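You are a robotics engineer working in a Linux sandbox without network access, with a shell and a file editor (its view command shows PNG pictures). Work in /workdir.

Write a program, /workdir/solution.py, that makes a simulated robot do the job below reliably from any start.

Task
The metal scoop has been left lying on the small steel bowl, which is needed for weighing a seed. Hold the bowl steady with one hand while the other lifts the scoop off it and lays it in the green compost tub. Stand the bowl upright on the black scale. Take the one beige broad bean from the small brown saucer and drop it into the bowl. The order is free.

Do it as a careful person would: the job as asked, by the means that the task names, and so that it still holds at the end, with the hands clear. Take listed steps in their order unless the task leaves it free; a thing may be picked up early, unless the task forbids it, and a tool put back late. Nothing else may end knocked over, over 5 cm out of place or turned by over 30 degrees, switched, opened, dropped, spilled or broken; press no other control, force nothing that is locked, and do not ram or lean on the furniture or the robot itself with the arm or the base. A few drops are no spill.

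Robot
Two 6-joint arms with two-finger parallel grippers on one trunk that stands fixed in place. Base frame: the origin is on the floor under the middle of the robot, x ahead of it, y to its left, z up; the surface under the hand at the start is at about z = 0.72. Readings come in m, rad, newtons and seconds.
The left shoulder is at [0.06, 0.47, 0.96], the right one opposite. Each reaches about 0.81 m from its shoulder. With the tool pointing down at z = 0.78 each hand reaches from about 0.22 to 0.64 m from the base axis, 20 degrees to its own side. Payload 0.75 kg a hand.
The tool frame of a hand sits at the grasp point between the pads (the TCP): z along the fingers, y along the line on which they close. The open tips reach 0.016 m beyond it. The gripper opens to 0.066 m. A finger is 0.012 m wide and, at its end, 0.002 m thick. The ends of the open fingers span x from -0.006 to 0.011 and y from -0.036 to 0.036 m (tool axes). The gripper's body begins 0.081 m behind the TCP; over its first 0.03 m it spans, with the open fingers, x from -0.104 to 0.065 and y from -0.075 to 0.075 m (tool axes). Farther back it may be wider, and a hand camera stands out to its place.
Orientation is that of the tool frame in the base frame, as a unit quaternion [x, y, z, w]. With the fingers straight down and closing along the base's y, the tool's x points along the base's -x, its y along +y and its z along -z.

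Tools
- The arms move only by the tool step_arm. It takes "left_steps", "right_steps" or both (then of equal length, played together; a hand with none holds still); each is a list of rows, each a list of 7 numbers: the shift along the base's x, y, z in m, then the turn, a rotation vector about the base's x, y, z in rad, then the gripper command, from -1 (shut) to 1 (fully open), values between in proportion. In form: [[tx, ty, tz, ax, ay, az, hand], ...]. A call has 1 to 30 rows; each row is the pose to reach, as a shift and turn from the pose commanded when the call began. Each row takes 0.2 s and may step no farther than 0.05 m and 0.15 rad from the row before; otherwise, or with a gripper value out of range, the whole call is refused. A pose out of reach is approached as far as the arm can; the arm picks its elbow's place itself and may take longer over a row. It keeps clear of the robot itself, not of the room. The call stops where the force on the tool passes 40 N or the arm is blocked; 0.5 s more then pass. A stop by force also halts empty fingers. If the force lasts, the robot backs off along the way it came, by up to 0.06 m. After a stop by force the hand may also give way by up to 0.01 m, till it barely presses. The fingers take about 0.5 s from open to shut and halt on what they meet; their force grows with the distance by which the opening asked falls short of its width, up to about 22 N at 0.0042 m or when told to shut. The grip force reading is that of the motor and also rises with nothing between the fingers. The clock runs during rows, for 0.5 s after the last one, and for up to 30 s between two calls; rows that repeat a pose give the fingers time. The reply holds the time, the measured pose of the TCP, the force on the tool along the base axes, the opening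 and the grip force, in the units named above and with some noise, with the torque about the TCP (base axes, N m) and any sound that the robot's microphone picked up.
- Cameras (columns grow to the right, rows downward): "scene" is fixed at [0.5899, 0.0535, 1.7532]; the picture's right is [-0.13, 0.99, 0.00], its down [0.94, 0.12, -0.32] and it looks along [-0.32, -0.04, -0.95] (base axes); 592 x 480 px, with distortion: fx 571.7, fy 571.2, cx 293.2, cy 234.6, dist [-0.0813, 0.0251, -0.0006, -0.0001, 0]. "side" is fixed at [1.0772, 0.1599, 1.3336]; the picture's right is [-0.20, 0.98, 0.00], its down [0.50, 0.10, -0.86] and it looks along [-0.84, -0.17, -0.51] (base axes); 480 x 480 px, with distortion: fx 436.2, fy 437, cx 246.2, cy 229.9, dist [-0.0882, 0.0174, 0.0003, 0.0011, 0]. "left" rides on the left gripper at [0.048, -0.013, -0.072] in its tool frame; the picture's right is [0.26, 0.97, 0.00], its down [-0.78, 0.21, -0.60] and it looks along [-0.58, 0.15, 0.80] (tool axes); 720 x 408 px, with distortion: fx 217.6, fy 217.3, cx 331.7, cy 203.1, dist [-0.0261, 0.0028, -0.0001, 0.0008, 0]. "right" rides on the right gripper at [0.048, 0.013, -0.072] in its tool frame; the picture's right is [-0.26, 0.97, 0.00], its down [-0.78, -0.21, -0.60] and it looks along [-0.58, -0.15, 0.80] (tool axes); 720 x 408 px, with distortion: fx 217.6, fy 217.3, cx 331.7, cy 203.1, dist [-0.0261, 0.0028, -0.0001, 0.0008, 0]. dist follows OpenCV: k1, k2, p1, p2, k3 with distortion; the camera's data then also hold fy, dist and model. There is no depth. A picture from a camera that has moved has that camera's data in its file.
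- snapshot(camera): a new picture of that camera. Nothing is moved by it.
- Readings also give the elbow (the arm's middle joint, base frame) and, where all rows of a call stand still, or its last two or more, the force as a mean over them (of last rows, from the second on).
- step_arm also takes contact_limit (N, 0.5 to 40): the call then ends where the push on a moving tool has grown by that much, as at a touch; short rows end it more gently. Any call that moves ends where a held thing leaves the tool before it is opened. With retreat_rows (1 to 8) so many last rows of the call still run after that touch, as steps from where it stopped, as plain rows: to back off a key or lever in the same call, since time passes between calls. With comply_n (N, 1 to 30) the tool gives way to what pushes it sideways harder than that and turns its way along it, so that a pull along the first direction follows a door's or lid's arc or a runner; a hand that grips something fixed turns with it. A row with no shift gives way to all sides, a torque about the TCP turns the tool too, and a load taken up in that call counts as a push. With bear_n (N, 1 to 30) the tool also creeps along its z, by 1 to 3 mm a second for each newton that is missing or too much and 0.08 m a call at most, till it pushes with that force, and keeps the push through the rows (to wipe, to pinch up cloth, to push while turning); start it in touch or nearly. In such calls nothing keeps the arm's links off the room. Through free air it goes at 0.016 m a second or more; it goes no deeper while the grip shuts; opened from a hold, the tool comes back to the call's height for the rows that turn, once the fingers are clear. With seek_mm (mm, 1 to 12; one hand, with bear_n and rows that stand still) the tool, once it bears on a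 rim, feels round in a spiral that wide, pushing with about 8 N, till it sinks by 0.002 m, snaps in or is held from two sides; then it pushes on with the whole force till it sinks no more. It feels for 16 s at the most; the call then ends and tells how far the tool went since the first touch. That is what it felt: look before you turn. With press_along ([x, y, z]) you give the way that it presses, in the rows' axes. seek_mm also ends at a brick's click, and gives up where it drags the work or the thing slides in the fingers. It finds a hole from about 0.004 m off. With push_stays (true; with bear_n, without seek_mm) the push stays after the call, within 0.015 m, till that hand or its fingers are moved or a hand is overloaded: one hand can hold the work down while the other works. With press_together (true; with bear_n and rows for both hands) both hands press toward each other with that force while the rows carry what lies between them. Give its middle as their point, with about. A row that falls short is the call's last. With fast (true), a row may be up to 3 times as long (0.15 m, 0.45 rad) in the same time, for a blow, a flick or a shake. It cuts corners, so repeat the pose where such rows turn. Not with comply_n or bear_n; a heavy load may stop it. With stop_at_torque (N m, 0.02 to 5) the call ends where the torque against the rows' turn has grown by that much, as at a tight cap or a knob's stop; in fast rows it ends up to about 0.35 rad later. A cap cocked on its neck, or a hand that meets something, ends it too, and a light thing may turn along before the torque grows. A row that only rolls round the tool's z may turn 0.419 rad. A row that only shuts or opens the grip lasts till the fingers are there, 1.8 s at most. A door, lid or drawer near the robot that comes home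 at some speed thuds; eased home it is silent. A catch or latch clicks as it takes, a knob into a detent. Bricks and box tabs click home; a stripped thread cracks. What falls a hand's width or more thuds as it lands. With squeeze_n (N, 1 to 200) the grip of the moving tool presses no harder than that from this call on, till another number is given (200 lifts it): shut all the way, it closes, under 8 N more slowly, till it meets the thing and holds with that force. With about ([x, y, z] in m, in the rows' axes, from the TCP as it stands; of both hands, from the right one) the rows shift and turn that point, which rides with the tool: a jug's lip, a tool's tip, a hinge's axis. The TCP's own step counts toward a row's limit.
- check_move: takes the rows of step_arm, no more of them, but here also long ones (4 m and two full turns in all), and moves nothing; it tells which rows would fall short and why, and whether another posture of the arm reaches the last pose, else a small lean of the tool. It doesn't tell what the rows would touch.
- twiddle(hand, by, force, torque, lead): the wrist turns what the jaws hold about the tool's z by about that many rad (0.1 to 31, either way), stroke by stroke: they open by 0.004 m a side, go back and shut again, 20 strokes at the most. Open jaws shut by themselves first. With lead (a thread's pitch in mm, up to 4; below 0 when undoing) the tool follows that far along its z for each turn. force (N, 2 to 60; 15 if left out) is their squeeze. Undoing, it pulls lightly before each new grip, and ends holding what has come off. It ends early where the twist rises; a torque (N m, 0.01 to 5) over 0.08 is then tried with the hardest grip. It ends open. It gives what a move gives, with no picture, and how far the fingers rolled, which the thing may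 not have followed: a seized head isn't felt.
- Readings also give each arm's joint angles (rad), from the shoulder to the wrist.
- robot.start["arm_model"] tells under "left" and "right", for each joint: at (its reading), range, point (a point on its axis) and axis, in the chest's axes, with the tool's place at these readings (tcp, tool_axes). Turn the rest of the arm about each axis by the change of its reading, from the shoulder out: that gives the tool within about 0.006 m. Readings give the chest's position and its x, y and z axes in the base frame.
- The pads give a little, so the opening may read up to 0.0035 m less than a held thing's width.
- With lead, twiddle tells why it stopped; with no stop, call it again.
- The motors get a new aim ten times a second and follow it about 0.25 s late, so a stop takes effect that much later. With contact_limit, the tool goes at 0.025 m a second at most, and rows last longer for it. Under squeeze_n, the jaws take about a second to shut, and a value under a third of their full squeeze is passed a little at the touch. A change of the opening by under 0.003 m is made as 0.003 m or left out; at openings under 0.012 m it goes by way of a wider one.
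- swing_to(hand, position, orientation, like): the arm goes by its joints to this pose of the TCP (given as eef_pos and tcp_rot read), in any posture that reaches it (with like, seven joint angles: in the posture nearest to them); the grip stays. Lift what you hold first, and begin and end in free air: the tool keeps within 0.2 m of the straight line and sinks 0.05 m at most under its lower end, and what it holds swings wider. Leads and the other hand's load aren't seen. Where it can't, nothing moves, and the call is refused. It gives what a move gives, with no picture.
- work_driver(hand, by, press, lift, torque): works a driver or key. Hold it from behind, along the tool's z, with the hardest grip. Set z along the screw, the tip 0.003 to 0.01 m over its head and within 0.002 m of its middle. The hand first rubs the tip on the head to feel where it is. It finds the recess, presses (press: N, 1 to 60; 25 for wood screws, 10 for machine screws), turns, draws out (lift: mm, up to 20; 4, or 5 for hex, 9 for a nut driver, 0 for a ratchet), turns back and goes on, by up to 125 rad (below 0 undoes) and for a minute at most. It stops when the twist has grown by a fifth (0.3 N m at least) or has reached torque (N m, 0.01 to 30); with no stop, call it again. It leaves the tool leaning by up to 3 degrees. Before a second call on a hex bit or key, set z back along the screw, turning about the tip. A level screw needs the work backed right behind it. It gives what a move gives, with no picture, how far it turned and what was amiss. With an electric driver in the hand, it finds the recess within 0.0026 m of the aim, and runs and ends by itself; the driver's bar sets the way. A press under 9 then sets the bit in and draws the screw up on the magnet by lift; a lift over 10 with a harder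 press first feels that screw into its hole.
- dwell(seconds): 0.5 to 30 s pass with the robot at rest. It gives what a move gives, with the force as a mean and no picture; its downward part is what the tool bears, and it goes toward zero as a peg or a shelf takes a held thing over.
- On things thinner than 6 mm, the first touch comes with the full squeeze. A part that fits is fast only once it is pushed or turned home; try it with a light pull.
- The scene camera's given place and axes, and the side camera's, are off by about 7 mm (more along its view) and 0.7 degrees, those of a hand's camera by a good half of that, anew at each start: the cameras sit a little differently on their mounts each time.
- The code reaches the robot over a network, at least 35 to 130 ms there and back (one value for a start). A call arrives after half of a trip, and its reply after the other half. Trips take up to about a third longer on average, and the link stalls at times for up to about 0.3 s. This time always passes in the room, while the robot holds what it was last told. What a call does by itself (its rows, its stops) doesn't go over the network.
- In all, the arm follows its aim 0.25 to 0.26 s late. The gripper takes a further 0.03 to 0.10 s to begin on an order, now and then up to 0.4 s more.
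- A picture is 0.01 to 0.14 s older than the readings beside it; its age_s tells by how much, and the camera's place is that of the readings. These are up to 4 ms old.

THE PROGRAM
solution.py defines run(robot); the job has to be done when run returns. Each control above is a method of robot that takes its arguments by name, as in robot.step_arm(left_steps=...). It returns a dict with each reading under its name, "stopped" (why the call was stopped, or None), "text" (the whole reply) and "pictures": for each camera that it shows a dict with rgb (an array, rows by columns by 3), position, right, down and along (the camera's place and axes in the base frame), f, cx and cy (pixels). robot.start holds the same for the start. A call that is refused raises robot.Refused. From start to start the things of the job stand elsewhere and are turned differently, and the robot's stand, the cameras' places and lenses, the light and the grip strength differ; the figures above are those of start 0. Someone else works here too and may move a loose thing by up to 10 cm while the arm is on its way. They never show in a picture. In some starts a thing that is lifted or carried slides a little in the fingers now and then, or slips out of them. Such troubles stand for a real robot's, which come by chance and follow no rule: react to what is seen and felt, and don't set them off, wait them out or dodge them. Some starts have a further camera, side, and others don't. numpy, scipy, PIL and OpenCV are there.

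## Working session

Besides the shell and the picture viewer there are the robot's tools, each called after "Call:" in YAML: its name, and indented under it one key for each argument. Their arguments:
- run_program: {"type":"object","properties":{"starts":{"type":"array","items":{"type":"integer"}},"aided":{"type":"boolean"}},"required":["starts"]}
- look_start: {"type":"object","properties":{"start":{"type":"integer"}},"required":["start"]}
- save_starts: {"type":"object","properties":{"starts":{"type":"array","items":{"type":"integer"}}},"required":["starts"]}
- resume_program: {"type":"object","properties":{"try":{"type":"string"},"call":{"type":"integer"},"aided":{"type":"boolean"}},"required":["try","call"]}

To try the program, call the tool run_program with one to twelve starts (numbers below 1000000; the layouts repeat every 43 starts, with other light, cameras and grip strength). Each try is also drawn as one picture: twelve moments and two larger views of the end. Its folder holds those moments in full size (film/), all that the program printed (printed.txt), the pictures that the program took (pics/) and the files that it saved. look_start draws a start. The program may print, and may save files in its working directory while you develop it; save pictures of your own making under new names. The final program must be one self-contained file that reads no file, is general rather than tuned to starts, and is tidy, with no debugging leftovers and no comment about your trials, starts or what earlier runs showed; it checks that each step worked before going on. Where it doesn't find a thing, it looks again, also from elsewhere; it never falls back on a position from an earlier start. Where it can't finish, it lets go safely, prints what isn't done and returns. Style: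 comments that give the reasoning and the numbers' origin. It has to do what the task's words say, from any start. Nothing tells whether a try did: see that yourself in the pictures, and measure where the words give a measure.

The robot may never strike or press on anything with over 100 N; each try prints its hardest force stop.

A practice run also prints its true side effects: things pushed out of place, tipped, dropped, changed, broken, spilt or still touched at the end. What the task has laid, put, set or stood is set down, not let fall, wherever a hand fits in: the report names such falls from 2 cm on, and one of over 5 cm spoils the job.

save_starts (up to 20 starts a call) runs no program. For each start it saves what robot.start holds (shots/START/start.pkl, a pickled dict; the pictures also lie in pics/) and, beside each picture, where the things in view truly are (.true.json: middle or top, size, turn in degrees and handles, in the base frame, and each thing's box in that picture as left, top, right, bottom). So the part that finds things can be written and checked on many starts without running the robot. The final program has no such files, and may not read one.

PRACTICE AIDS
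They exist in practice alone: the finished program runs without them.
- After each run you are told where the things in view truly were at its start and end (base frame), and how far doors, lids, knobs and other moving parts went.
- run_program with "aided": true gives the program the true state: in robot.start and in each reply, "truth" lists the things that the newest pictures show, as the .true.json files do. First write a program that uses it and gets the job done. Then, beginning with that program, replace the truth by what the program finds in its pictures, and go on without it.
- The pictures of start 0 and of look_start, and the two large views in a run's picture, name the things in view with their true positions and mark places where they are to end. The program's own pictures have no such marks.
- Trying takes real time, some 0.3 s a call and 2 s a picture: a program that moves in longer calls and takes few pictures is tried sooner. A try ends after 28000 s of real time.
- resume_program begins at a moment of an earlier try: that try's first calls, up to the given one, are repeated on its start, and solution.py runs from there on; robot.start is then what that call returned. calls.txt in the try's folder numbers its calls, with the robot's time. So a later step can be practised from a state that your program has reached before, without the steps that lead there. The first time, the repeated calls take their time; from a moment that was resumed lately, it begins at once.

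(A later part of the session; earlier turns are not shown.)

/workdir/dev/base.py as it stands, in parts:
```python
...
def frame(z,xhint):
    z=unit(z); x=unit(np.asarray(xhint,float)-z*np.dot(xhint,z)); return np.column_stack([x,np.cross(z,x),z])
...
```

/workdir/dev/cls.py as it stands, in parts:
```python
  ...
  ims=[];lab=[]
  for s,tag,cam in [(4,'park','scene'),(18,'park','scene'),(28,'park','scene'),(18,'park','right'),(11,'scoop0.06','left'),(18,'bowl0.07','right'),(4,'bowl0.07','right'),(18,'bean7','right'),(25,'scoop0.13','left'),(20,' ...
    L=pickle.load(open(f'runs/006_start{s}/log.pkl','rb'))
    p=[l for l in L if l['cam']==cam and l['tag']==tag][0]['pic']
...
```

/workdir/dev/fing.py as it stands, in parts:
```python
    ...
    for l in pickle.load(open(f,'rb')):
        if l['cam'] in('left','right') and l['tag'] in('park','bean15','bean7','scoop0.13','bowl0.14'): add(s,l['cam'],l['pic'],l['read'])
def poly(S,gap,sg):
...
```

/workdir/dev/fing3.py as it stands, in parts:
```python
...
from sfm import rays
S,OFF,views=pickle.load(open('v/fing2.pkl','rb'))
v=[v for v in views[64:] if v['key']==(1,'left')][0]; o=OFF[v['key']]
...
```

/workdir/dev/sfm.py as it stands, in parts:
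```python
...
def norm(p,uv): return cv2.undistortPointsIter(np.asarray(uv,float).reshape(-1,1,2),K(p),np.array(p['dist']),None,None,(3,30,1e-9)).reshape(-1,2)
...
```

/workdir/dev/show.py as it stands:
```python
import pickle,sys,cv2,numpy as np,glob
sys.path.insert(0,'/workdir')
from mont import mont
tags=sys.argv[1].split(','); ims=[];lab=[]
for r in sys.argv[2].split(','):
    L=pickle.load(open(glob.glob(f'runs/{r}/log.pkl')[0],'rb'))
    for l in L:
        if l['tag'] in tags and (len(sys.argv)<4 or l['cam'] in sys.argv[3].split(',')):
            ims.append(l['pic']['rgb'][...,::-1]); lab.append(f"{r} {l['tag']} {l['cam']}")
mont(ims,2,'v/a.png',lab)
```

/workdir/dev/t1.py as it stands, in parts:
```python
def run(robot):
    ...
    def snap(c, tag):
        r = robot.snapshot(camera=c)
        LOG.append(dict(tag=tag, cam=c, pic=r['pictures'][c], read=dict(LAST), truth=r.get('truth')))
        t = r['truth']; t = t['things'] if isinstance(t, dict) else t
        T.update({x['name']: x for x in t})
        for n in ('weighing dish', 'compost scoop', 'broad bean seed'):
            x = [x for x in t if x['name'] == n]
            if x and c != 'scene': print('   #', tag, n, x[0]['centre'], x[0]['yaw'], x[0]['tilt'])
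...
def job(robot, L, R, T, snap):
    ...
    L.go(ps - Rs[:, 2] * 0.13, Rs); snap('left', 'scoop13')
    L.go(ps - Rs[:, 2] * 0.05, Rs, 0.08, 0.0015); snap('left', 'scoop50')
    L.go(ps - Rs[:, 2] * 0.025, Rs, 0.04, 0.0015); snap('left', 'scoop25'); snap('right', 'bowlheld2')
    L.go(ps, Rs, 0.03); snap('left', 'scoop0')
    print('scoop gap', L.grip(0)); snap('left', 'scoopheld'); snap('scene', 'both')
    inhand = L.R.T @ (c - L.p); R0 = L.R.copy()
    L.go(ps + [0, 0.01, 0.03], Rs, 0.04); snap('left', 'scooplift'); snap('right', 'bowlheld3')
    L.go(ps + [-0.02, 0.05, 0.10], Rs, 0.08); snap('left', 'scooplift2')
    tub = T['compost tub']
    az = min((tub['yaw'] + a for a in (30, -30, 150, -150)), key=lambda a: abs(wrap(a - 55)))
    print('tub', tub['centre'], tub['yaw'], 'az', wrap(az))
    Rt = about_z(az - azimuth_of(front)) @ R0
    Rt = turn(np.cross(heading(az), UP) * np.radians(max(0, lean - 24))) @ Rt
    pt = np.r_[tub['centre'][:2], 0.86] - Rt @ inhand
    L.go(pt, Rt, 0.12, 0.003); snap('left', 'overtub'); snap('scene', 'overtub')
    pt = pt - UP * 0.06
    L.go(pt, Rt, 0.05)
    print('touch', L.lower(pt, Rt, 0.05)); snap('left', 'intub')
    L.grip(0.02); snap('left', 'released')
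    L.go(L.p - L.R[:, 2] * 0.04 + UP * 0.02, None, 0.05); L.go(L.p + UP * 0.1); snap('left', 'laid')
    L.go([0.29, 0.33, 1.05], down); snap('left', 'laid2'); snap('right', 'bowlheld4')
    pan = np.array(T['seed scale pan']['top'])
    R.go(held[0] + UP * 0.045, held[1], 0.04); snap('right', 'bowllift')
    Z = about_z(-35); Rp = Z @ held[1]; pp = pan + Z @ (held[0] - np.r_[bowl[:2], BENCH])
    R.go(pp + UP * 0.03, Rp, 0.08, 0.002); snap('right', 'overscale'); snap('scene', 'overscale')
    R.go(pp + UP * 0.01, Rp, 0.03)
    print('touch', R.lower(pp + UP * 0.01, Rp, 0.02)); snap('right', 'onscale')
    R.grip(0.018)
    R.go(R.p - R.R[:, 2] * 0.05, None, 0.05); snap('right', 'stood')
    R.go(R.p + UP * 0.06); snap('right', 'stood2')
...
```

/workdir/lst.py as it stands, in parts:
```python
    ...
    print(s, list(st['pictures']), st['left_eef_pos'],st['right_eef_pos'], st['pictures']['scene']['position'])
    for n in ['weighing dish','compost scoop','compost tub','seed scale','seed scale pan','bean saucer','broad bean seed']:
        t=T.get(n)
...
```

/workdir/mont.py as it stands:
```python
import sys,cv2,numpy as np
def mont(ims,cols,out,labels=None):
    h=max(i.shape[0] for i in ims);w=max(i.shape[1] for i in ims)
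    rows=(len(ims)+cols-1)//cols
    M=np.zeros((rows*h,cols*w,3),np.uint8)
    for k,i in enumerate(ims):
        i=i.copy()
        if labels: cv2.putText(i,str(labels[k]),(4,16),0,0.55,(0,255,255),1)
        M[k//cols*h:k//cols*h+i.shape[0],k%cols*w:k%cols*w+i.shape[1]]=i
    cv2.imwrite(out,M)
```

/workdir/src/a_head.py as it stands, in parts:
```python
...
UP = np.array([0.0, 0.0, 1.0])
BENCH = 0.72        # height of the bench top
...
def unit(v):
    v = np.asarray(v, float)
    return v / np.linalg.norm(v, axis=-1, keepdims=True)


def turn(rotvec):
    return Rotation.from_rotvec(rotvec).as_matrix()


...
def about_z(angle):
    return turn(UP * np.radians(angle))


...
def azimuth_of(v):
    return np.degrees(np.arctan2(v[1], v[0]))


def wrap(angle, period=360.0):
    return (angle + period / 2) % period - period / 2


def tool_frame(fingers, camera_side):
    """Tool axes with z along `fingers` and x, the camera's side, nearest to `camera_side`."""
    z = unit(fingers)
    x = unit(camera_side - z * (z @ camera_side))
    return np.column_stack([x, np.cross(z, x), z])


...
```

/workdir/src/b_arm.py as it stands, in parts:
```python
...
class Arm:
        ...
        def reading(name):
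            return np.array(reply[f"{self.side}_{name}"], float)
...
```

View /workdir/v/a.png

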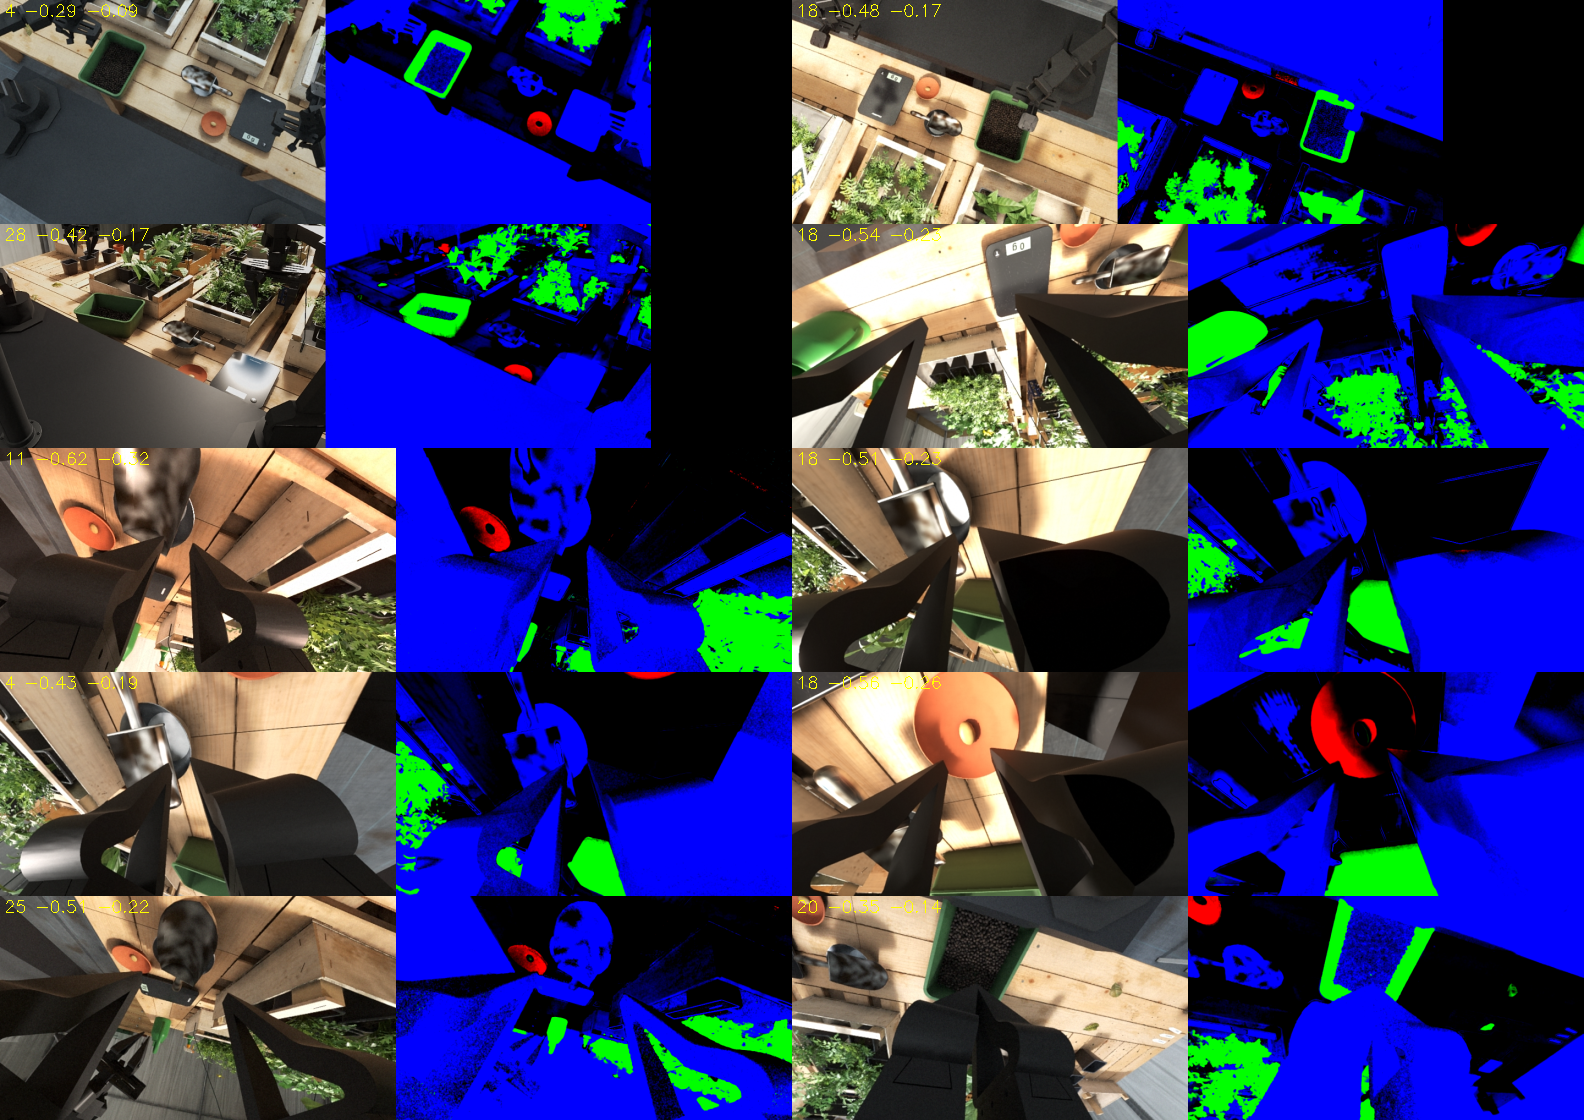

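```bash
cd /workdir && cat > src/c_shapes.py <<'E'

# ---------------------------------------------------------------- shapes

class Place:
    """Where a thing is: the origin and the axes of its own frame."""

    def __init__(self, p, R, quality=0.0):
        self.p, self.R, self.quality = np.asarray(p, float), R, quality

    @property
    def yaw(self):
        return azimuth_of(self.R[:, 0])

    def of(self, points):
        """Points of the thing's frame in the base frame."""
        return self.p + np.asarray(points, float) @ self.R.T


class Shape:
    """A thing as convex parts, the uppermost first.

    A part is (corner points, sign): 1 where it has the thing's colour, -1 where it lacks
    it, 0 where it only hides other parts. `top` is the height of the outline that shows
    from above, and `period` the turn after which the thing looks the same (0: any turn).
    """

    def __init__(self, name, colour, top, period, parts, hollow=False):
        self.name, self.colour, self.top, self.period = name, colour, top, period
        self.parts, self.hollow = parts, hollow
        self.radius = max(np.linalg.norm(points[:, :2], axis=1).max() for points, sign in parts if sign)


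def oval(a, b, z, count=48):
    t = np.linspace(0, 2 * np.pi, count, endpoint=False)
    return np.column_stack([a * np.cos(t), b * np.sin(t), np.full(count, z)])


def rounded(length, width, corner, z):
    ring = oval(corner, corner, z, 20) @ about_z(9).T
    return ring + np.sign(ring) * [length / 2 - corner, width / 2 - corner, 0]


def box(xs, ys, zs):
    return np.array([[x, y, z] for x in xs for y in ys for z in zs], float)


def padded(points, margin):
    return (np.asarray(points)[:, None] + unit(box((-1, 1), (-1, 1), (-1, 1))) * margin).reshape(-1, 3)


def trough(stations, power):
    """The scoop's U-shaped body, from stations (x, half width, rim's z, floor's z)."""
    t = np.linspace(-np.pi / 2, np.pi / 2, 15)
    across, depth = np.sign(t) * np.abs(np.sin(t)) ** power, np.cos(t).clip(0) ** power
    return np.vstack([np.column_stack([np.full(t.size, x), half * across, rim + (floor - rim) * depth])
                      for x, half, rim, floor in stations])


def rod(stations):
    """A round bar along x, from stations (x, radius, z of its axis)."""
    return np.vstack([oval(r, r, x, 12)[:, [2, 0, 1]] + UP * z for x, r, z in stations])


# The sizes are measured on the things. Each frame stands on the thing's support, but the
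# scoop's: that lies at the middle of its length and height, with x toward its mouth.
BOWL_RADIUS, BOWL_HEIGHT, BOWL_SLOPE = 0.054, 0.046, 19.0
SCALE_HEIGHT = 0.018
PAN = np.array([0.018, 0.0, SCALE_HEIGHT])      # the pan's middle, away from the display
TUB_HEIGHT = 0.09
SAUCER_FLOOR = 0.004
BEAN_SIZE = np.array([0.024, 0.015, 0.007])

TROUGH = trough([(-0.021, 0.036, 0.010, -0.0205), (0.015, 0.0375, 0.010, -0.0205),
                 (0.050, 0.038, 0.007, -0.0205), (0.075, 0.037, 0.001, -0.0205),
                 (0.093, 0.033, -0.006, -0.020), (0.104, 0.021, -0.012, -0.019),
                 (0.110, 0.004, -0.016, -0.018)], 0.8)
HANDLE = rod([(-0.021, 0.007, 0.0), (-0.101, 0.0085, 0.009), (-0.107, 0.006, 0.0095), (-0.1095, 0.001, 0.010)])
# On the bowl the scoop rests with its mouth raised by 9 degrees.
ON_BOWL = Place([-0.0095, 0.0, 0.058], turn([0, -np.radians(9), 0]))
RIM = oval(BOWL_RADIUS, BOWL_RADIUS, BOWL_HEIGHT)

SCOOP = Shape("scoop", "grey", 0.004, 360, [(TROUGH, 1), (HANDLE, 1)])
STACK = Shape("bowl with the scoop", "grey", 0.06, 360,
              [(ON_BOWL.of(TROUGH), 1), (ON_BOWL.of(HANDLE), 1), (RIM, 1)])
COVERED_BOWL = Shape("bowl", "grey", BOWL_HEIGHT, 0, [(padded(ON_BOWL.of(TROUGH), 0.003), 0),
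                                                     (padded(ON_BOWL.of(HANDLE), 0.003), 0), (RIM, 1)])
BOWL = Shape("bowl", "grey", BOWL_HEIGHT, 0, [(RIM, 1)])
SCALE = Shape("scale", "grey", SCALE_HEIGHT, 180,
              [(np.vstack([rounded(0.22, 0.17, 0.018, z) for z in (0.004, SCALE_HEIGHT)]), 1)])
TUB = Shape("tub", "green", TUB_HEIGHT, 180,
            [(np.vstack([rounded(0.24, 0.18, 0.02, TUB_HEIGHT), rounded(0.24, 0.18, 0.02, 0.083),
                         rounded(0.205, 0.145, 0.015, 0.0)]), 1)], hollow=True)
SAUCER = Shape("saucer", "red", 0.021, 0, [(np.vstack([oval(0.0495, 0.0495, 0.02), oval(0.03, 0.03, 0.0)]), 1)])
BEAN_BODY = np.vstack([oval(0.012 * r, 0.0075 * r, z, 24) for r, z in ((0.6, 0.0007), (1, 0.0035), (0.6, 0.0063))])

# A finger in the tool's axes, y from its pad outward, measured in the hand cameras'
# pictures: the outline of its end, then its blade and its root as convex parts.
FINGER_END = np.array([[12.2, 10.35, -4], [8.6, 0.2, 16], [-1.7, 0.06, 16], [-15.5, 3.7, -24]]) / 1000
FINGER_PARTS = [np.array([[9, 0, 16], [-2, 0, 16], [19, 5, -39], [19, 25, -39], [16, 21, -25],
                          [-16, 21, -25], [-24, 6, -55], [-24, 25, -55]]) / 1000,
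                np.vstack([box((-24, 19), (5, 25), (-39,)), box((28,), (6, 25), (-47, -55)),
                           box((-24, 20), (7, 30), (-70,))]) / 1000]
HAND_BODY = box((-0.104, 0.065), (-0.075, 0.075), (-0.2, -0.081))       # as given for the gripper


def finger(points, gap, side):
    return (points + [0, gap / 2, 0]) * [1, side, 1]

E
cat > src/d_view.py <<'E'

# ---------------------------------------------------------------- seeing

def ramp(value, low, high):
    return np.clip((value - low) / (high - low), 0.0, 1.0)


def search(score, start, spread, rounds, count):
    """Climb a rough score: draw many tries and move the cloud to the best eighth."""
    draws = np.random.default_rng(0)
    mean, cloud = np.array(start, float), np.diag(np.square(spread))
    for _ in range(rounds):
        tries = draws.multivariate_normal(mean, cloud, count)
        tries[0] = mean
        best = tries[np.argsort(-score(tries))[:count // 8]] - mean
        mean, cloud = mean + best.mean(0), 0.3 * cloud + 0.7 * best.T @ best / len(best)
    return mean


def silhouette(points, eye):
    """The closed outline of a convex part as seen from `eye`, and the outward normals
    of the planes through the eye and its edges."""
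    rays = unit(points - eye)
    mid = unit(rays.max(0) + rays.min(0))
    flat = rays @ tool_frame(mid, np.roll(mid, 1) + [0.3, -0.7, 0.1])
    order = cv2.convexHull((flat[:, :2] / flat[:, 2:].clip(0.02) * 1e4).astype(np.float32), returnPoints=False)
    ring = points[np.append(order, order[0])]
    normals = unit(np.cross(ring[:-1] - eye, ring[1:] - eye))
    return ring, normals * -np.sign(normals @ unit(rays.mean(0)))[:, None]


def behind(normals, rays):
    return (rays @ normals.T < 0).all(-1)


class View:
    """A picture with its camera, and what each pixel's colour speaks for."""

    def __init__(self, picture):
        self.rgb = picture["rgb"].astype(np.float32)
        self.eye = np.array(picture["position"], float)
        self.axes = Rotation.from_matrix([picture["right"], picture["down"], picture["along"]]).as_matrix()
        self.focus = np.array([picture["f"], picture.get("fy", picture["f"])])
        self.centre = np.array([picture["cx"], picture["cy"]])
        self.bend = picture.get("dist", [0.0, 0.0])[:2]     # the other terms make under 0.5 px
        self.seen = np.ones(self.rgb.shape[:2], np.float32)
        # The point about which the camera may be tipped, by how much it is thought to be
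        # (rad, about x and y), and how far that and its height may be off.
        self.pivot, self.tip, self.tip_doubt, self.height_doubt = self.eye, np.zeros(2), 0.015, 0.012
        self.colours = self.classify()
        self.blurred = {}

    def classify(self):
        """Grey, green and red from 0 to 1, judged against the bench's wood.

        The wood fills much of any picture and takes the same colour cast as the rest.
        In logarithms of colour ratios, steel is 0.3 or more bluer than it, the tub 0.2
        greener and the saucer 0.35 redder.
        """
        rgb = cv2.GaussianBlur(self.rgb, (0, 0), 0.7)
        r, g, b = np.log(rgb + 15).transpose(2, 0, 1)
        blue, green = b - r, g - r
        wood = (rgb[..., 0] > 90) & (rgb[..., 0] < 245) & (blue < -0.2) & (green < -0.03) & (green > 0.6 * blue)
        tone = [np.median(v[wood]) for v in (blue, green, g)] if wood.mean() > 0.01 else [-0.45, -0.19, 5.0]
        blue, green, light = blue - tone[0], green - tone[1], g - tone[2]
        # Where red is burnt out, wood looks pale and the saucer shows only by its lack of green.
        burnt = ramp(rgb[..., 0], 238, 252) * ramp(rgb[..., 0] - rgb[..., 2], 3, 15)
        leafy = ramp(green - 0.45 * blue, 0.08, 0.18) * (1 - burnt)
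        red = np.maximum(ramp(-green, 0.15, 0.35) * ramp(0.45 * blue - green, 0.08, 0.2),
                         burnt * ramp(-green, 0.0, 0.12))
        # Steel that mirrors the bench is brown, but much darker than it.
        grey = np.maximum(ramp(blue, 0.08, 0.3), ramp(-light, 0.65, 1.0)) * (1 - leafy) * (1 - red) * (1 - burnt)
        return {"grey": grey, "green": leafy, "red": red}

    def pixels(self, points):
        local = (points - self.eye) @ self.axes.T
        flat = local[..., :2] / local[..., 2:].clip(1e-4)
        r2 = (flat ** 2).sum(-1, keepdims=True).clip(0, 6)
        return flat * (1 + self.bend[0] * r2 + self.bend[1] * r2 ** 2) * self.focus + self.centre

    def sample(self, image, points):
        at = self.pixels(points).clip(-9, 2000).astype(np.float32)
        return cv2.remap(image, at[..., 0], at[..., 1], cv2.INTER_LINEAR)

    def hide(self, parts):
        """Leave out what lies behind these convex parts (points in the base frame)."""
        height, width = self.seen.shape
        bent = (np.dstack(np.meshgrid(np.arange(0.5, width, 2), np.arange(0.5, height, 2))) - self.centre) / self.focus
        flat = bent
        for _ in range(4):
            r2 = (flat ** 2).sum(-1, keepdims=True)
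            flat = bent / (1 + self.bend[0] * r2 + self.bend[1] * r2 ** 2)
        rays = np.dstack([flat, np.ones(flat.shape[:2])]) @ self.axes
        hidden = np.any([behind(silhouette(part, self.eye)[1], rays) for part in parts], axis=0)
        self.seen *= 1 - cv2.dilate(cv2.resize(hidden.astype(np.float32), (width, height)), np.ones((5, 5)))
        self.blurred = {}

    def layers(self, colour, blur):
        """Red, green, blue, the colour's class and the seen share, blurred."""
        if (colour, blur) not in self.blurred:
            stack = np.dstack([self.rgb, self.colours[colour], self.seen]).astype(np.float32)
            self.blurred[colour, blur] = cv2.GaussianBlur(stack, (0, 0), blur)
        return self.blurred[colour, blur]

    def as_seen(self, points, tip):
        """Where points seem to be if the camera is tipped by `tip` about its pivot."""
        return self.pivot + (points - self.pivot) @ turn([*tip, 0]).T

    def probes(self, shape, p, R, offset):
        """Pairs of points `offset` pixels inside and outside the outline, and their signs."""
        eye = (self.eye - p) @ R
        points, normals, signs, covers = [], [], [], []
        for corners, sign in shape.parts:
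            ring, planes = silhouette(corners, eye)
            run = np.r_[0, np.cumsum(np.linalg.norm(np.diff(ring, axis=0), axis=1))]
            at = np.arange(0, run[-1], shape.radius / 16)
            spots = np.column_stack([np.interp(at, run, ring[:, k]) for k in range(3)])
            free = np.full(len(at), sign != 0)
            for cover in covers:
                free &= ~behind(cover, spots - eye)
            points.append(spots[free])
            normals.append(planes[np.searchsorted(run, at, "right") - 1][free])
            signs.append(np.full(free.sum(), sign))
            if sign >= 0:
                covers.append(planes)
        points, normals = np.vstack(points), np.vstack(normals)
        step = normals * np.linalg.norm(points - eye, axis=1, keepdims=True) * offset / self.focus[0]
        return np.vstack([points - step, points + step]), np.concatenate(signs)

    def agreement(self, layers, points, signs):
        """For each probe: how well it fits (0 to 1), and how far it is in sight."""
        inner, outer = np.split(self.sample(layers, points), 2, axis=-2)
        change = inner - outer
        level = (inner[..., :3].sum(-1) + outer[..., :3].sum(-1)) / 6
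        contrast = np.linalg.norm(change[..., :3], axis=-1) / (level + 40)
        fit = 0.5 * contrast / (contrast + 0.25) + 0.5 * change[..., 3] * signs
        return fit, ramp(np.minimum(inner[..., 4], outer[..., 4]), 0.6, 0.95)

    def refine(self, shape, place, height, offsets, tip=None):
        """Fit a shape's outline to the picture, from coarse to fine.

        Sought are the thing's place and turn and how the camera is tipped. The thing is
        expected at `height`, give or take the camera's doubt. Returns (place, tip).
        """
        tip = self.tip if tip is None else tip
        state = np.r_[self.as_seen(place.p, tip), 0.0, tip]
        pixel = np.linalg.norm(place.p - self.eye) / self.focus[0]

        def poses(tries):
            tipped = turn(np.column_stack([tries[:, 4:], np.zeros(len(tries))]))
            level = self.pivot + np.einsum("nji,nj->ni", tipped, tries[:, :3] - self.pivot)
            return level, tipped @ turn(tries[:, 3:4] * UP) @ place.R

        def score(tries):
            level, axes = poses(tries)
            fit, sight = self.agreement(layers, tries[:, None, :3] + points @ axes.transpose(0, 2, 1), signs)
            doubt = ((level[:, 2] - height) / self.height_doubt) ** 2 + (((tries[:, 4:] - self.tip) / self.tip_doubt) ** 2).sum(1)
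            # A hidden probe counts as a middling one, so that nothing is gained by hiding.
            return (fit * sight + 0.35 * (1 - sight)).mean(1) - 0.004 * doubt

        for offset in offsets:
            layers = self.layers(shape.colour, 0.5 * offset)
            points, signs = self.probes(shape, state[:3], poses(state[None])[1][0], offset)
            slack = 1.3 * offset * pixel
            swing = slack / shape.radius
            spread = [slack, slack, min(2 * slack, self.height_doubt), swing if shape.period else 1e-6,
                      *[min(1.5 * swing, self.tip_doubt)] * 2]
            state = search(score, state, spread, 7, 160)
        level, axes = poses(state[None])
        fit, sight = self.agreement(layers, state[None, None, :3] + points @ axes.transpose(0, 2, 1), signs)
        found = Place(level[0], turn(state[3] * UP) @ place.R, (fit * sight).sum() / (sight.sum() + 1))
        found.sight, found.score, found.tip = sight.mean(), score(state[None])[0], state[4:]
        return found

    def candidates(self, shape, near, reach, height, count):
        """Likely places within `reach` of `near`: the shape's plan is slid and turned over
        the picture as it would look from straight above."""
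        cell = min(0.004, shape.radius / 8)
        half, band = int(shape.radius / cell) + 5, 3
        steps = np.arange(-int(reach / cell) - half, int(reach / cell) + half + 1) * cell
        xs, ys = np.meshgrid(near[0] + steps, near[1] + steps)
        plane = self.as_seen(np.dstack([xs, ys, np.full(xs.shape, height + shape.top)]), self.tip)
        layers = self.sample(self.layers(shape.colour, 1.0), plane)
        plan = ((layers[..., 3] - 0.5) * layers[..., 4]).astype(np.float32)
        yaws = np.arange(0, shape.period, np.degrees(2.5 * cell / shape.radius)) if shape.period else [0.0]
        matches = []
        for yaw in yaws:
            body = np.zeros((2 * half + 1,) * 2, np.uint8)
            for corners, sign in shape.parts:
                if sign:
                    spots = (corners @ about_z(yaw).T)[:, :2] / cell + half
                    cv2.fillConvexPoly(body, cv2.convexHull(np.round(spots * 8).astype(np.int32)), 1, shift=3)
            disc = cv2.getStructuringElement(cv2.MORPH_ELLIPSE, (2 * band + 1,) * 2)
            around = cv2.dilate(body, disc) - body
            if shape.hollow:
                around += cv2.erode(body, disc, iterations=4)
                body -= cv2.erode(body, disc)
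            stencil = (body / body.sum() - around / around.sum()) * shape.parts[-1][1]
            matches.append(cv2.matchTemplate(plan, stencil.astype(np.float32), cv2.TM_CCORR))
        matches = np.array(matches)
        xs, ys = xs[half:-half, half:-half], ys[half:-half, half:-half]
        matches[:, np.hypot(xs - near[0], ys - near[1]) > reach] = -1
        places = []
        for _ in range(count):
            k, i, j = np.unravel_index(matches.argmax(), matches.shape)
            places.append(Place([xs[i, j], ys[i, j], height], about_z(yaws[k])))
            alike = np.abs(wrap(np.array(yaws) - yaws[k], shape.period or 360)) < 25
            matches[alike[:, None, None] & (np.hypot(xs - xs[i, j], ys - ys[i, j]) < 0.4 * shape.radius)] = -1
        return places

    def find(self, shape, near, reach, height=BENCH, lie=np.eye(3), guess=None):
        """The best place for a shape near a point; `lie` is how it is pitched and rolled."""
        starts = [Place(c.p, c.R @ lie) for c in self.candidates(shape, near, reach, height, 3)]
        size = shape.radius * self.focus[0] / np.linalg.norm(np.r_[near[:2], height] - self.eye)
        offsets = [6.0, 3.0, 1.5] if size > 60 else [3.0, 1.5] if size > 12 else [1.5, 1.0]
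        fits = [self.refine(shape, start, height, offsets) for start in starts + ([guess] if guess else [])]
        return max(fits, key=lambda fit: fit.score)


class Camera:
    """A hand's camera. Its true place on the hand is found from the fingertips."""

    def __init__(self, arm):
        self.arm, self.shift, self.records, self.quality = arm, np.zeros(3), [], 0.0

    def calibrate(self, picture):
        """Fit the camera's place to the outline of the fingers' ends in all pictures so far."""
        arm, view = self.arm, View(picture)
        view.eye, view.axes = (view.eye - arm.p) @ arm.R, view.axes @ arm.R
        inner, outer = [], []
        for side in (1, -1):
            corners = finger(FINGER_END, arm.gap, side)
            for a, b, count in zip(corners, corners[1:], (10, 6, 12)):
                spots = a + (b - a) * np.linspace(0.12, 0.88, count)[:, None]
                inner.append(spots)
                outer.append(side * np.cross(unit(spots - view.eye), unit(b - a)))
        spots = np.vstack(inner)
        pixel = unit(np.vstack(outer)) * np.linalg.norm(spots - view.eye, axis=1, keepdims=True) / view.focus[0]
        self.records.append((view, spots, pixel))

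        def score(shifts):
            total = 0.0
            for (view, spots, pixel), grey in zip(self.records, greys):
                inside, outside = (view.sample(grey, spots + way * offset * pixel - shifts[:, None]) for way in (-1, 1))
                total = total + np.tanh((outside - inside) / (inside + outside + 30) * 3).mean(1)
            return total / len(greys)

        self.shift = np.zeros(3)
        for offset, spread, count in ((8.0, 0.007, 800), (3.0, 0.002, 200), (1.2, 0.0007, 120)):
            greys = [cv2.GaussianBlur(view.rgb.mean(2), (0, 0), 0.55 * offset) for view, _, _ in self.records]
            self.shift = search(score, self.shift, [spread] * 3, 6, count)
        self.quality = score(self.shift[None])[0]

    def view(self, picture):
        arm, view = self.arm, View(picture)
        view.eye = view.eye + arm.R @ self.shift
        # The hand is truly tipped by up to 6 degrees and lies up to 2 cm off its reading.
        view.pivot, view.tip_doubt, view.height_doubt = arm.p, 0.06, 0.012
        hand = Place(arm.p, arm.R)
        view.hide([hand.of(finger(part, arm.gap, side)) for part in FINGER_PARTS for side in (1, -1)])
        return view

E
cat > dev/lib.py <<'E'
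import pickle,sys,cv2,numpy as np,glob,time,types
sys.path.insert(0,'/workdir')
from mont import mont
import os
for f in ('a_head','b_arm','c_shapes','d_view'): exec(compile(open(f'/workdir/src/{f}.py').read(),f,'exec'))
np.set_printoptions(precision=1,suppress=True,linewidth=200)
def fake(read,h):
    return types.SimpleNamespace(p=np.array(read[h+'_eef_pos']),R=Rotation.from_quat(read[h+'_tcp_rot']).as_matrix(),gap=read[h+'_finger_gap'],side=h)
def tr(l):
    t=l['truth']; t=t['things'] if isinstance(t,dict) else t
    return {x['name']:x for x in t or []}
def load(run):
    L=pickle.load(open(glob.glob(f'/workdir/runs/{run}/log.pkl')[0],'rb'))
    cams={}
    for h in('left','right'):
        c=Camera(None)
        for l in [l for l in L if l['cam']==h and l['read'][h+'_finger_gap']>0.012][:3]:
            c.arm=fake(l['read'],h); c.calibrate(l['pic'])
        cams[h]=c
    return L,cams
def view_of(l,cams):
    if l['cam'] in cams:
        c=cams[l['cam']]; c.arm=fake(l['read'],l['cam']); return c.view(l['pic'])
    return View(l['pic'])
def draw(v,fits,zoom=1,crop=None):
    im=v.rgb[...,::-1].copy(); im=255*(im/255)**.8; im[...,0]=np.maximum(im[...,0],(1-v.seen)*70)
    im=cv2.resize(im.astype(np.uint8),None,fx=zoom,fy=zoom,interpolation=cv2.INTER_CUBIC); allp=[]
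    for sh,pl in fits:
        tip=getattr(pl,'tip',np.zeros(2)); p=v.as_seen(pl.p,tip); R=turn([*tip,0])@pl.R
        pts,sg=v.probes(sh,p,R,0.0); uv=(v.pixels(p+pts[:len(sg)]@R.T)+.5)*zoom-.5; allp.append(uv)
        for q in uv:
            if abs(q).max()<5000: cv2.circle(im,tuple(np.round(q*8).astype(int)),7,(0,255,255),-1,cv2.LINE_AA,3)
    if crop:
        c=np.median(np.vstack(allp),0); x0=int(np.clip(c[0]-crop[0]/2,0,im.shape[1]-crop[0])); y0=int(np.clip(c[1]-crop[1]/2,0,im.shape[0]-crop[1]))
        im=im[y0:y0+crop[1],x0:x0+crop[0]]
    return im
E
cat > dev/v1.py <<'E'
exec(open('/workdir/dev/lib.py').read())
S,OFF,_=pickle.load(open('v/fing2.pkl','rb'))
ims=[];lab=[]
for s in [1,4,11,12,18,20,25,27,28,29]:
    L,cams=load(f'006_start{s}')
    print(s,[(cams[h].shift*1000-OFF[s,h][:3]*1000,round(cams[h].quality,2)) for h in cams])
    l=[l for l in L if l['cam']=='scene'][0]; T=tr(l); v=view_of(l,cams); fits=[]; t0=time.time(); o=''
    for sh,n in((STACK,'weighing dish'),(TUB,'compost tub'),(SCALE,'seed scale'),(SAUCER,'bean saucer')):
        f=v.find(sh,np.array([.38,0,0]),.55); fits.append((sh,f)); t=T[n]
        o+=f" | {(f.p[:2]-t['centre'][:2])*1000} {wrap(f.yaw-t['yaw']+(180 if sh is STACK else 90 if sh is SCALE else 0),sh.period or 1e-3):.0f} q{f.quality:.2f} s{f.sight:.1f}"
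    print('   ',o,round(time.time()-t0,1))
    ims.append(draw(v,fits)); lab.append(s)
mont(ims[:9],3,'v/a.png',lab)
E
python dev/v1.py
```

```text
1 [(array([0.2, 0.4, 0.7]), np.float32(0.65)), (array([0.1, 0.5, 1.4]), np.float32(0.75))]
     | [ -2.7 -16.7] 1 q0.56 s1.0 | [ 14.4 -34.5] -0 q0.74 s1.0 | [ -4.4 -26.2] -0 q0.85 s1.0 | [  1.  -11.6] 0 q0.69 s1.0 1.3
4 [(array([-0.4,  0.7,  1.6]), np.float32(0.61)), (array([ 0. , -0. ,  0.5]), np.float32(0.77))]
     | [  0.6 -20.5] 0 q0.57 s1.0 | [ -5.8 -39.2] -1 q0.68 s1.0 | [ 17.1 -29.9] -1 q0.68 s1.0 | [ 14.5 -19. ] 0 q0.63 s1.0 1.1
11 [(array([0. , 0.8, 0.3]), np.float32(0.67)), (array([-0.5,  0.4,  0.4]), np.float32(0.67))]
     | [-17.2  -6.2] -0 q0.51 s1.0 | [23.3 -6.2] -1 q0.69 s1.0 | [-36.6 -21.1] -1 q0.80 s1.0 | [-12.8  -2.1] -0 q0.63 s1.0 1.2
12 [(array([-0.3, -0.3,  0.6]), np.float32(0.56)), (array([-0.8, -0.4,  0. ]), np.float32(0.62))]
     | [-11.8 -11.6] 1 q0.52 s1.0 | [-31.  -23.5] -1 q0.62 s1.0 | [  9.3 -12.9] -0 q0.63 s1.0 | [ 4.4 -7.5] 0 q0.62 s1.0 1.1
18 [(array([0.1, 0.4, 1.3]), np.float32(0.63)), (array([0.1, 0.4, 0.4]), np.float32(0.71))]
     | [  5.6 -13.6] 2 q0.51 s1.0 | [ 48.3 -16.2] 1 q0.60 s1.0 | [ -5.6 -42.2] 1 q0.69 s1.0 | [-26.7 -37.1] 0 q0.64 s1.0 1.1
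20 [(array([-0.2,  0.4,  0.1]), np.float32(0.66)), (array([ 0.3, -1.2,  0.3]), np.float32(0.68))]
     | [-16.7   6.8] 2 q0.53 s1.0 | [-28.6  -4.4] 1 q0.42 s1.0 | [-1.3 11.3] 1 q0.69 s1.0 | [-8.8 14.3] 0 q0.68 s1.0 1.1
25 [(array([-0.8,  1. ,  3.1]), np.float32(0.56)), (array([0.5, 0. , 1.4]), np.float32(0.69))]
     | [  5.1 -14. ] 1 q0.56 s1.0 | [ 28.1 -15.9] 0 q0.69 s1.0 | [  5.8 -40.1] 0 q0.78 s1.0 | [  0.3 -12.9] -0 q0.67 s1.0 1.1
27 [(array([-0.2,  0.1,  0.3]), np.float32(0.64)), (array([-0.7,  0. ,  0.4]), np.float32(0.72))]
     | [-3.7  9.4] 1 q0.53 s1.0 | [-45.2  -2.6] 1 q0.71 s1.0 | [ 28.  -22.2] 1 q0.64 s1.0 | [ 8.  -0.4] 0 q0.44 s1.0 1.3
28 [(array([-2.2,  2.5,  9.4]), np.float32(0.4)), (array([-0.1, -0.1,  0.5]), np.float32(0.68))]
     | [278.9 -23.8] 51 q0.39 s1.0 | [-9.9 -8.7] -0 q0.58 s1.0 | [47.1 12.3] -0 q0.53 s1.0 | [13.4 14. ] 0 q0.38 s1.0 1.3
29 [(array([ 0.1, -0.1,  0.9]), np.float32(0.66)), (array([-0. ,  0.3,  0.7]), np.float32(0.74))]
     | [2.1 0.1] 0 q0.58 s1.0 | [-22.2  -8.9] -0 q0.62 s1.0 | [  4.8 -30.5] 0 q0.68 s1.0 | [ 0.2 -3.8] -0 q0.65 s1.0 1.2
```

View /workdir/v/a.png

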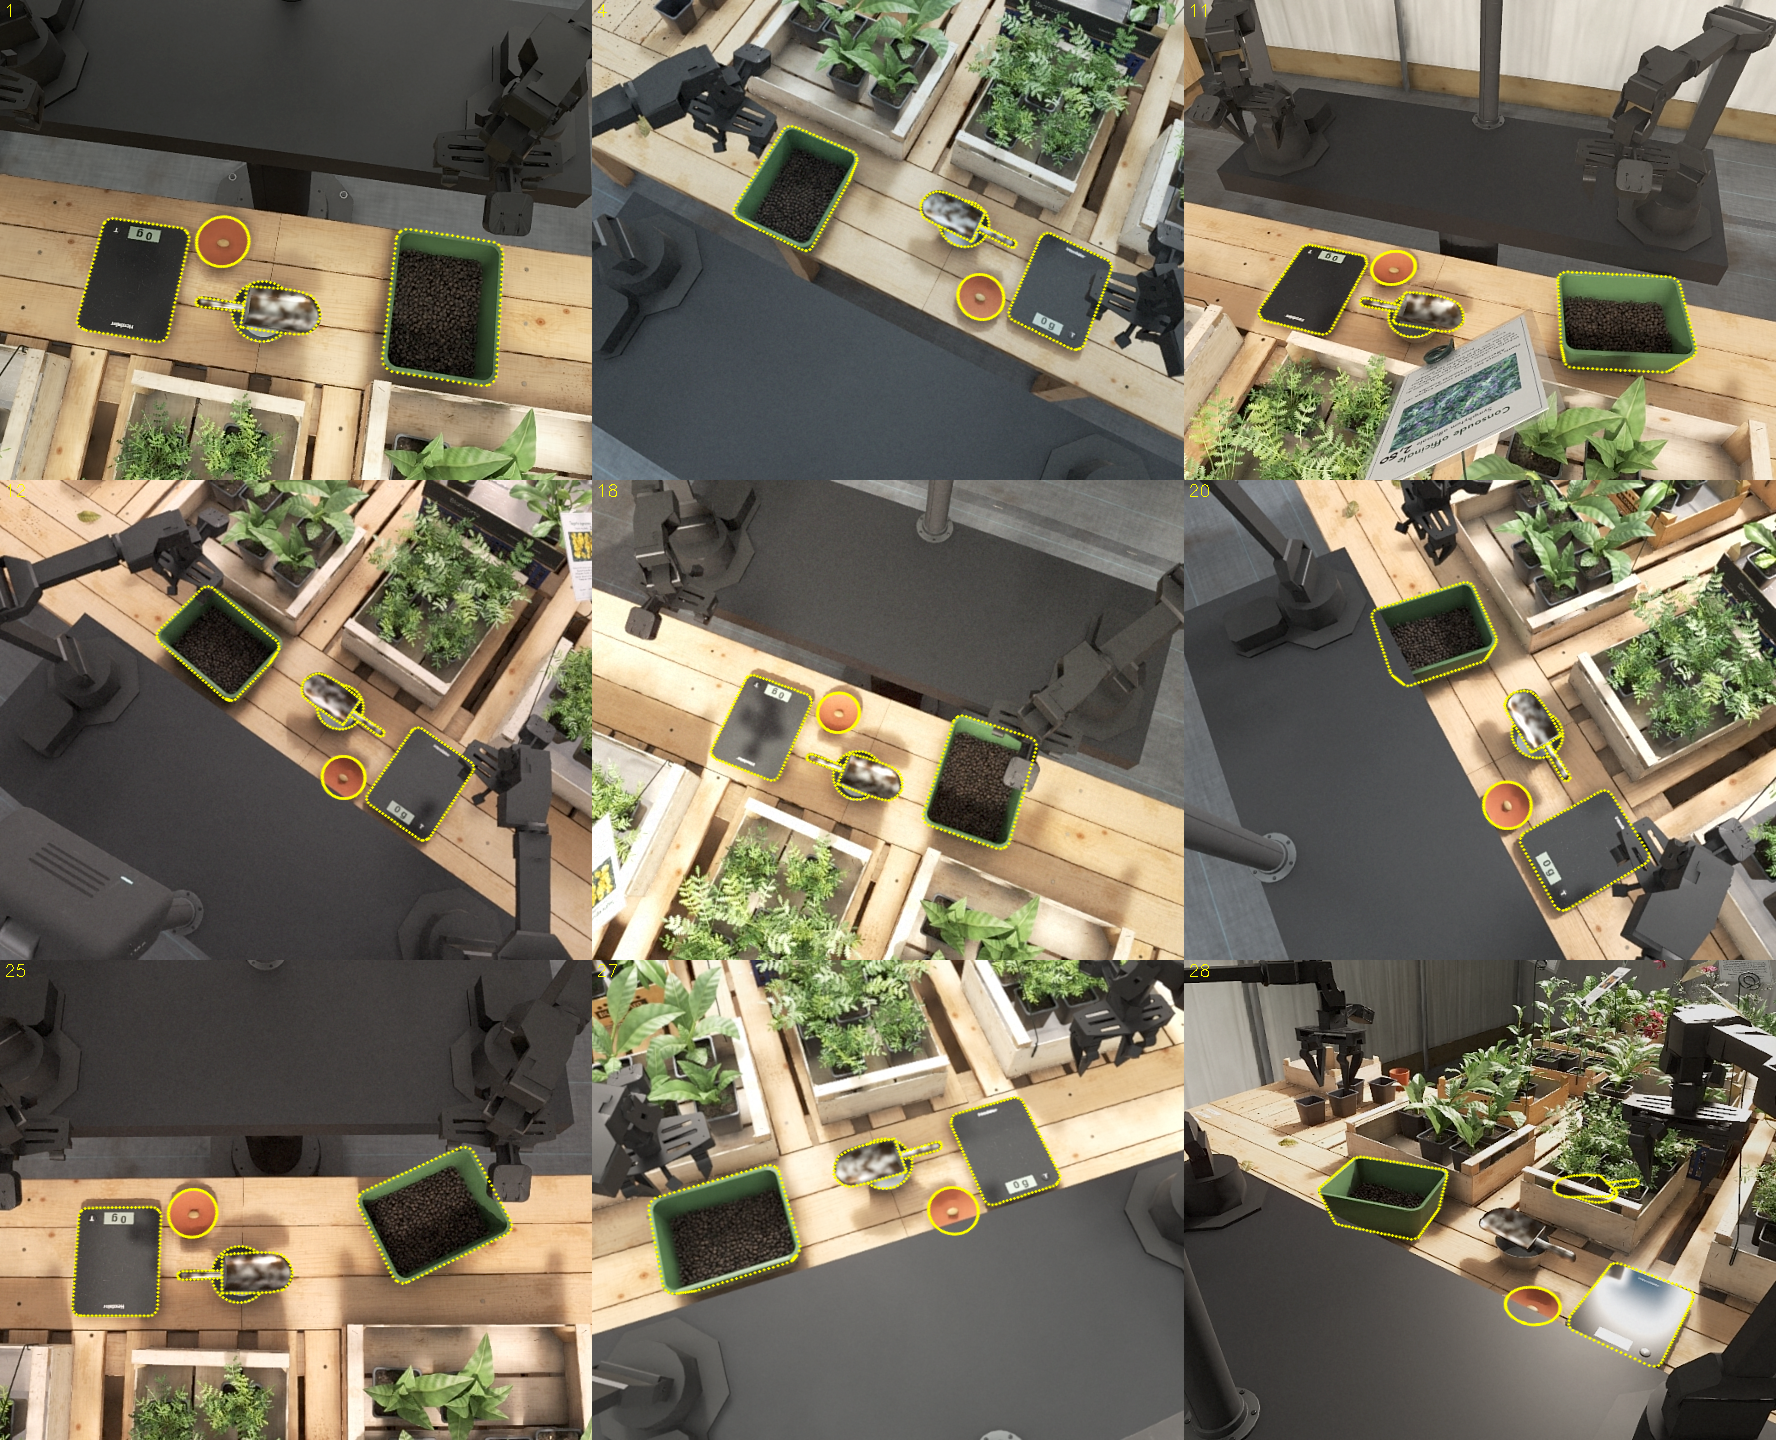

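```bash
cd /workdir && sed -i 's/- 0.004 \* doubt/- 0.015 * doubt/; s/self.eye, np.zeros(2), 0.015, 0.012/self.eye, np.zeros(2), 0.002, 0.012/' src/d_view.py
cat > dev/v2.py <<'E'
exec(open('/workdir/dev/lib.py').read())
S,OFF,_=pickle.load(open('v/fing2.pkl','rb'))
ims=[];lab=[];out=[]
for s in [1,4,11,12,18,20,25,27,28,29]:
    L,cams=load(f'006_start{s}'); T=tr(L[0])
    for h in cams: cams[h].shift=OFF[s,h][:3]
    b=np.array(T['weighing dish']['centre']); b[2]=.72; o=f'{s:2d} '
    for l in L:
        if l['tag'].startswith('bowl'):
            v=view_of(l,cams); f=v.find(STACK,b,.05); sh=STACK; out.append((s,l['tag'],sh.name,f))
            if l['tag']!='bowl0.14': sh=COVERED_BOWL; f=v.refine(sh,f,BENCH,[2.5,1.5],f.tip)
            ref=b
        elif l['tag'].startswith('scoop'):
            v=view_of(l,cams); ref=b+[0,-.0095,.058]; sh=SCOOP; f=v.find(SCOOP,ref,.05,.778,ON_BOWL.R); out.append((s,l['tag'],sh.name,f))
        else: continue
        o+=f"|{np.round((f.p-ref)*1000).astype(int)}{np.round(np.degrees(f.tip)).astype(int)} {f.yaw-90:.0f} q{f.quality:.2f}"
        if l['tag'] in('bowl0.045','scoop0.06') and s in(1,4,11,18,25,28): ims.append(draw(v,[(sh,f)],1.5,(480,400))); lab.append(s)
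    print(o)
mont(ims,4,'v/a.png',lab)
pickle.dump([(s,t,n,f.p,f.R,f.tip) for s,t,n,f in out],open('v/fits.pkl','wb'))
E
time python dev/v2.py
```

```text
 1 |[-2 11 14][ 2 -2] 4 q0.50|[-2 21 -3][-1 -3] -232 q0.60|[17 18  0][0 0] -239 q0.19|[-2 -6  0][-2 -1] -3 q0.46|[-3 -6 -5][0 0] -3 q0.46|[-5 -4 -4][-1 -1] -4 q0.49
 4 |[-6  4  7][1 0] -4 q0.52|[  8  14 -15][0 2] -235 q0.58|[  7  15 -15][1 1] -235 q0.71|[ 3 -7  5][ 0 -2] -0 q0.43|[  2 -11   1][ 0 -2] -0 q0.48|[27 -3  3][-1  1] 18 q0.38
11 |[ 0 -2  4][-1  0] -0 q0.51|[ 1 -4 -7][0 1] -235 q0.74|[  6   3 -11][0 0] -234 q0.76|[-3 -3 -3][ 0 -1] -4 q0.45|[ 0 -5 -5][ 0 -1] -23 q0.32|[-5 -1 -5][ 1 -2] -5 q0.50
12 |[-6  9  8][ 1 -1] 2 q0.51|[33 21 -9][0 5] -244 q0.52|[-11  12  -2][ 0 -3] 2 q0.70|[  2 -12  -4][-2 -1] -0 q0.46|[-1 62 -6][-2 -1] -177 q0.48|[ -2 -16  -8][ 1 -1] -1 q0.50
18 |[ -2 -10   5][-2 -1] -1 q0.53|[ 8 -8 -9][0 0] -238 q0.72|[29 18  0][0 0] -236 q0.00|[-5 -6  0][ 0 -2] 0 q0.42|[-6 -6 -4][ 0 -1] -1 q0.50|[-5 -6 -3][ 1 -2] -1 q0.52
20 |[ 3 11  9][ 0 -1] 1 q0.51|[ 3 17  2][-2 -1] -239 q0.67|[27 43  8][-3  0] -239 q0.42|[3 5 0][ 1 -1] 1 q0.46|[ 3  5 -2][-1  0] -2 q0.41|[ 2  2 -2][-1 -1] -1 q0.42
25 |[-15   5   2][2 2] -5 q0.50|[-8  3 -5][0 0] -228 q0.46|[ -7   0 -10][1 0] -239 q0.66|[ 4 -6  9][ 0 -2] 3 q0.47|[31  0 11][-1  2] 22 q0.38|[28  4  9][0 2] 22 q0.37
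27 |[-1 11 12][ 1 -3] -1 q0.53|[27 23 -2][-1  3] -243 q0.62|[-7 15  2][ 1 -4] -98 q0.69|[ 0  2 -4][0 0] -3 q0.41|[ 5 20  6][ 0 -1] 5 q0.38|[-5  5 -6][ 0 -2] -5 q0.46
28 |[-12   1   1][1 1] -2 q0.47|[ -1   2 -10][0 1] -238 q0.59|[  0   4 -13][-2  1] -239 q0.68|[  0  -9 -13][ 2 -1] -4 q0.40|[ 9 18  2][0 0] -6 q0.36|[11 22 -3][0 0] -2 q0.38
29 |[-11   2   1][0 1] -3 q0.51|[-3 -1 -7][0 2] -240 q0.67|[  0   3 -11][-1  1] -240 q0.61|[ 3 -5 -4][ 2 -1] 0 q0.42|[ 3 11 -7][-1 -1] 5 q0.41|[ -5   0 -13][ 1 -2] -1 q0.48
real	0m30.263s
user	0m30.048s
sys	0m0.371s
```

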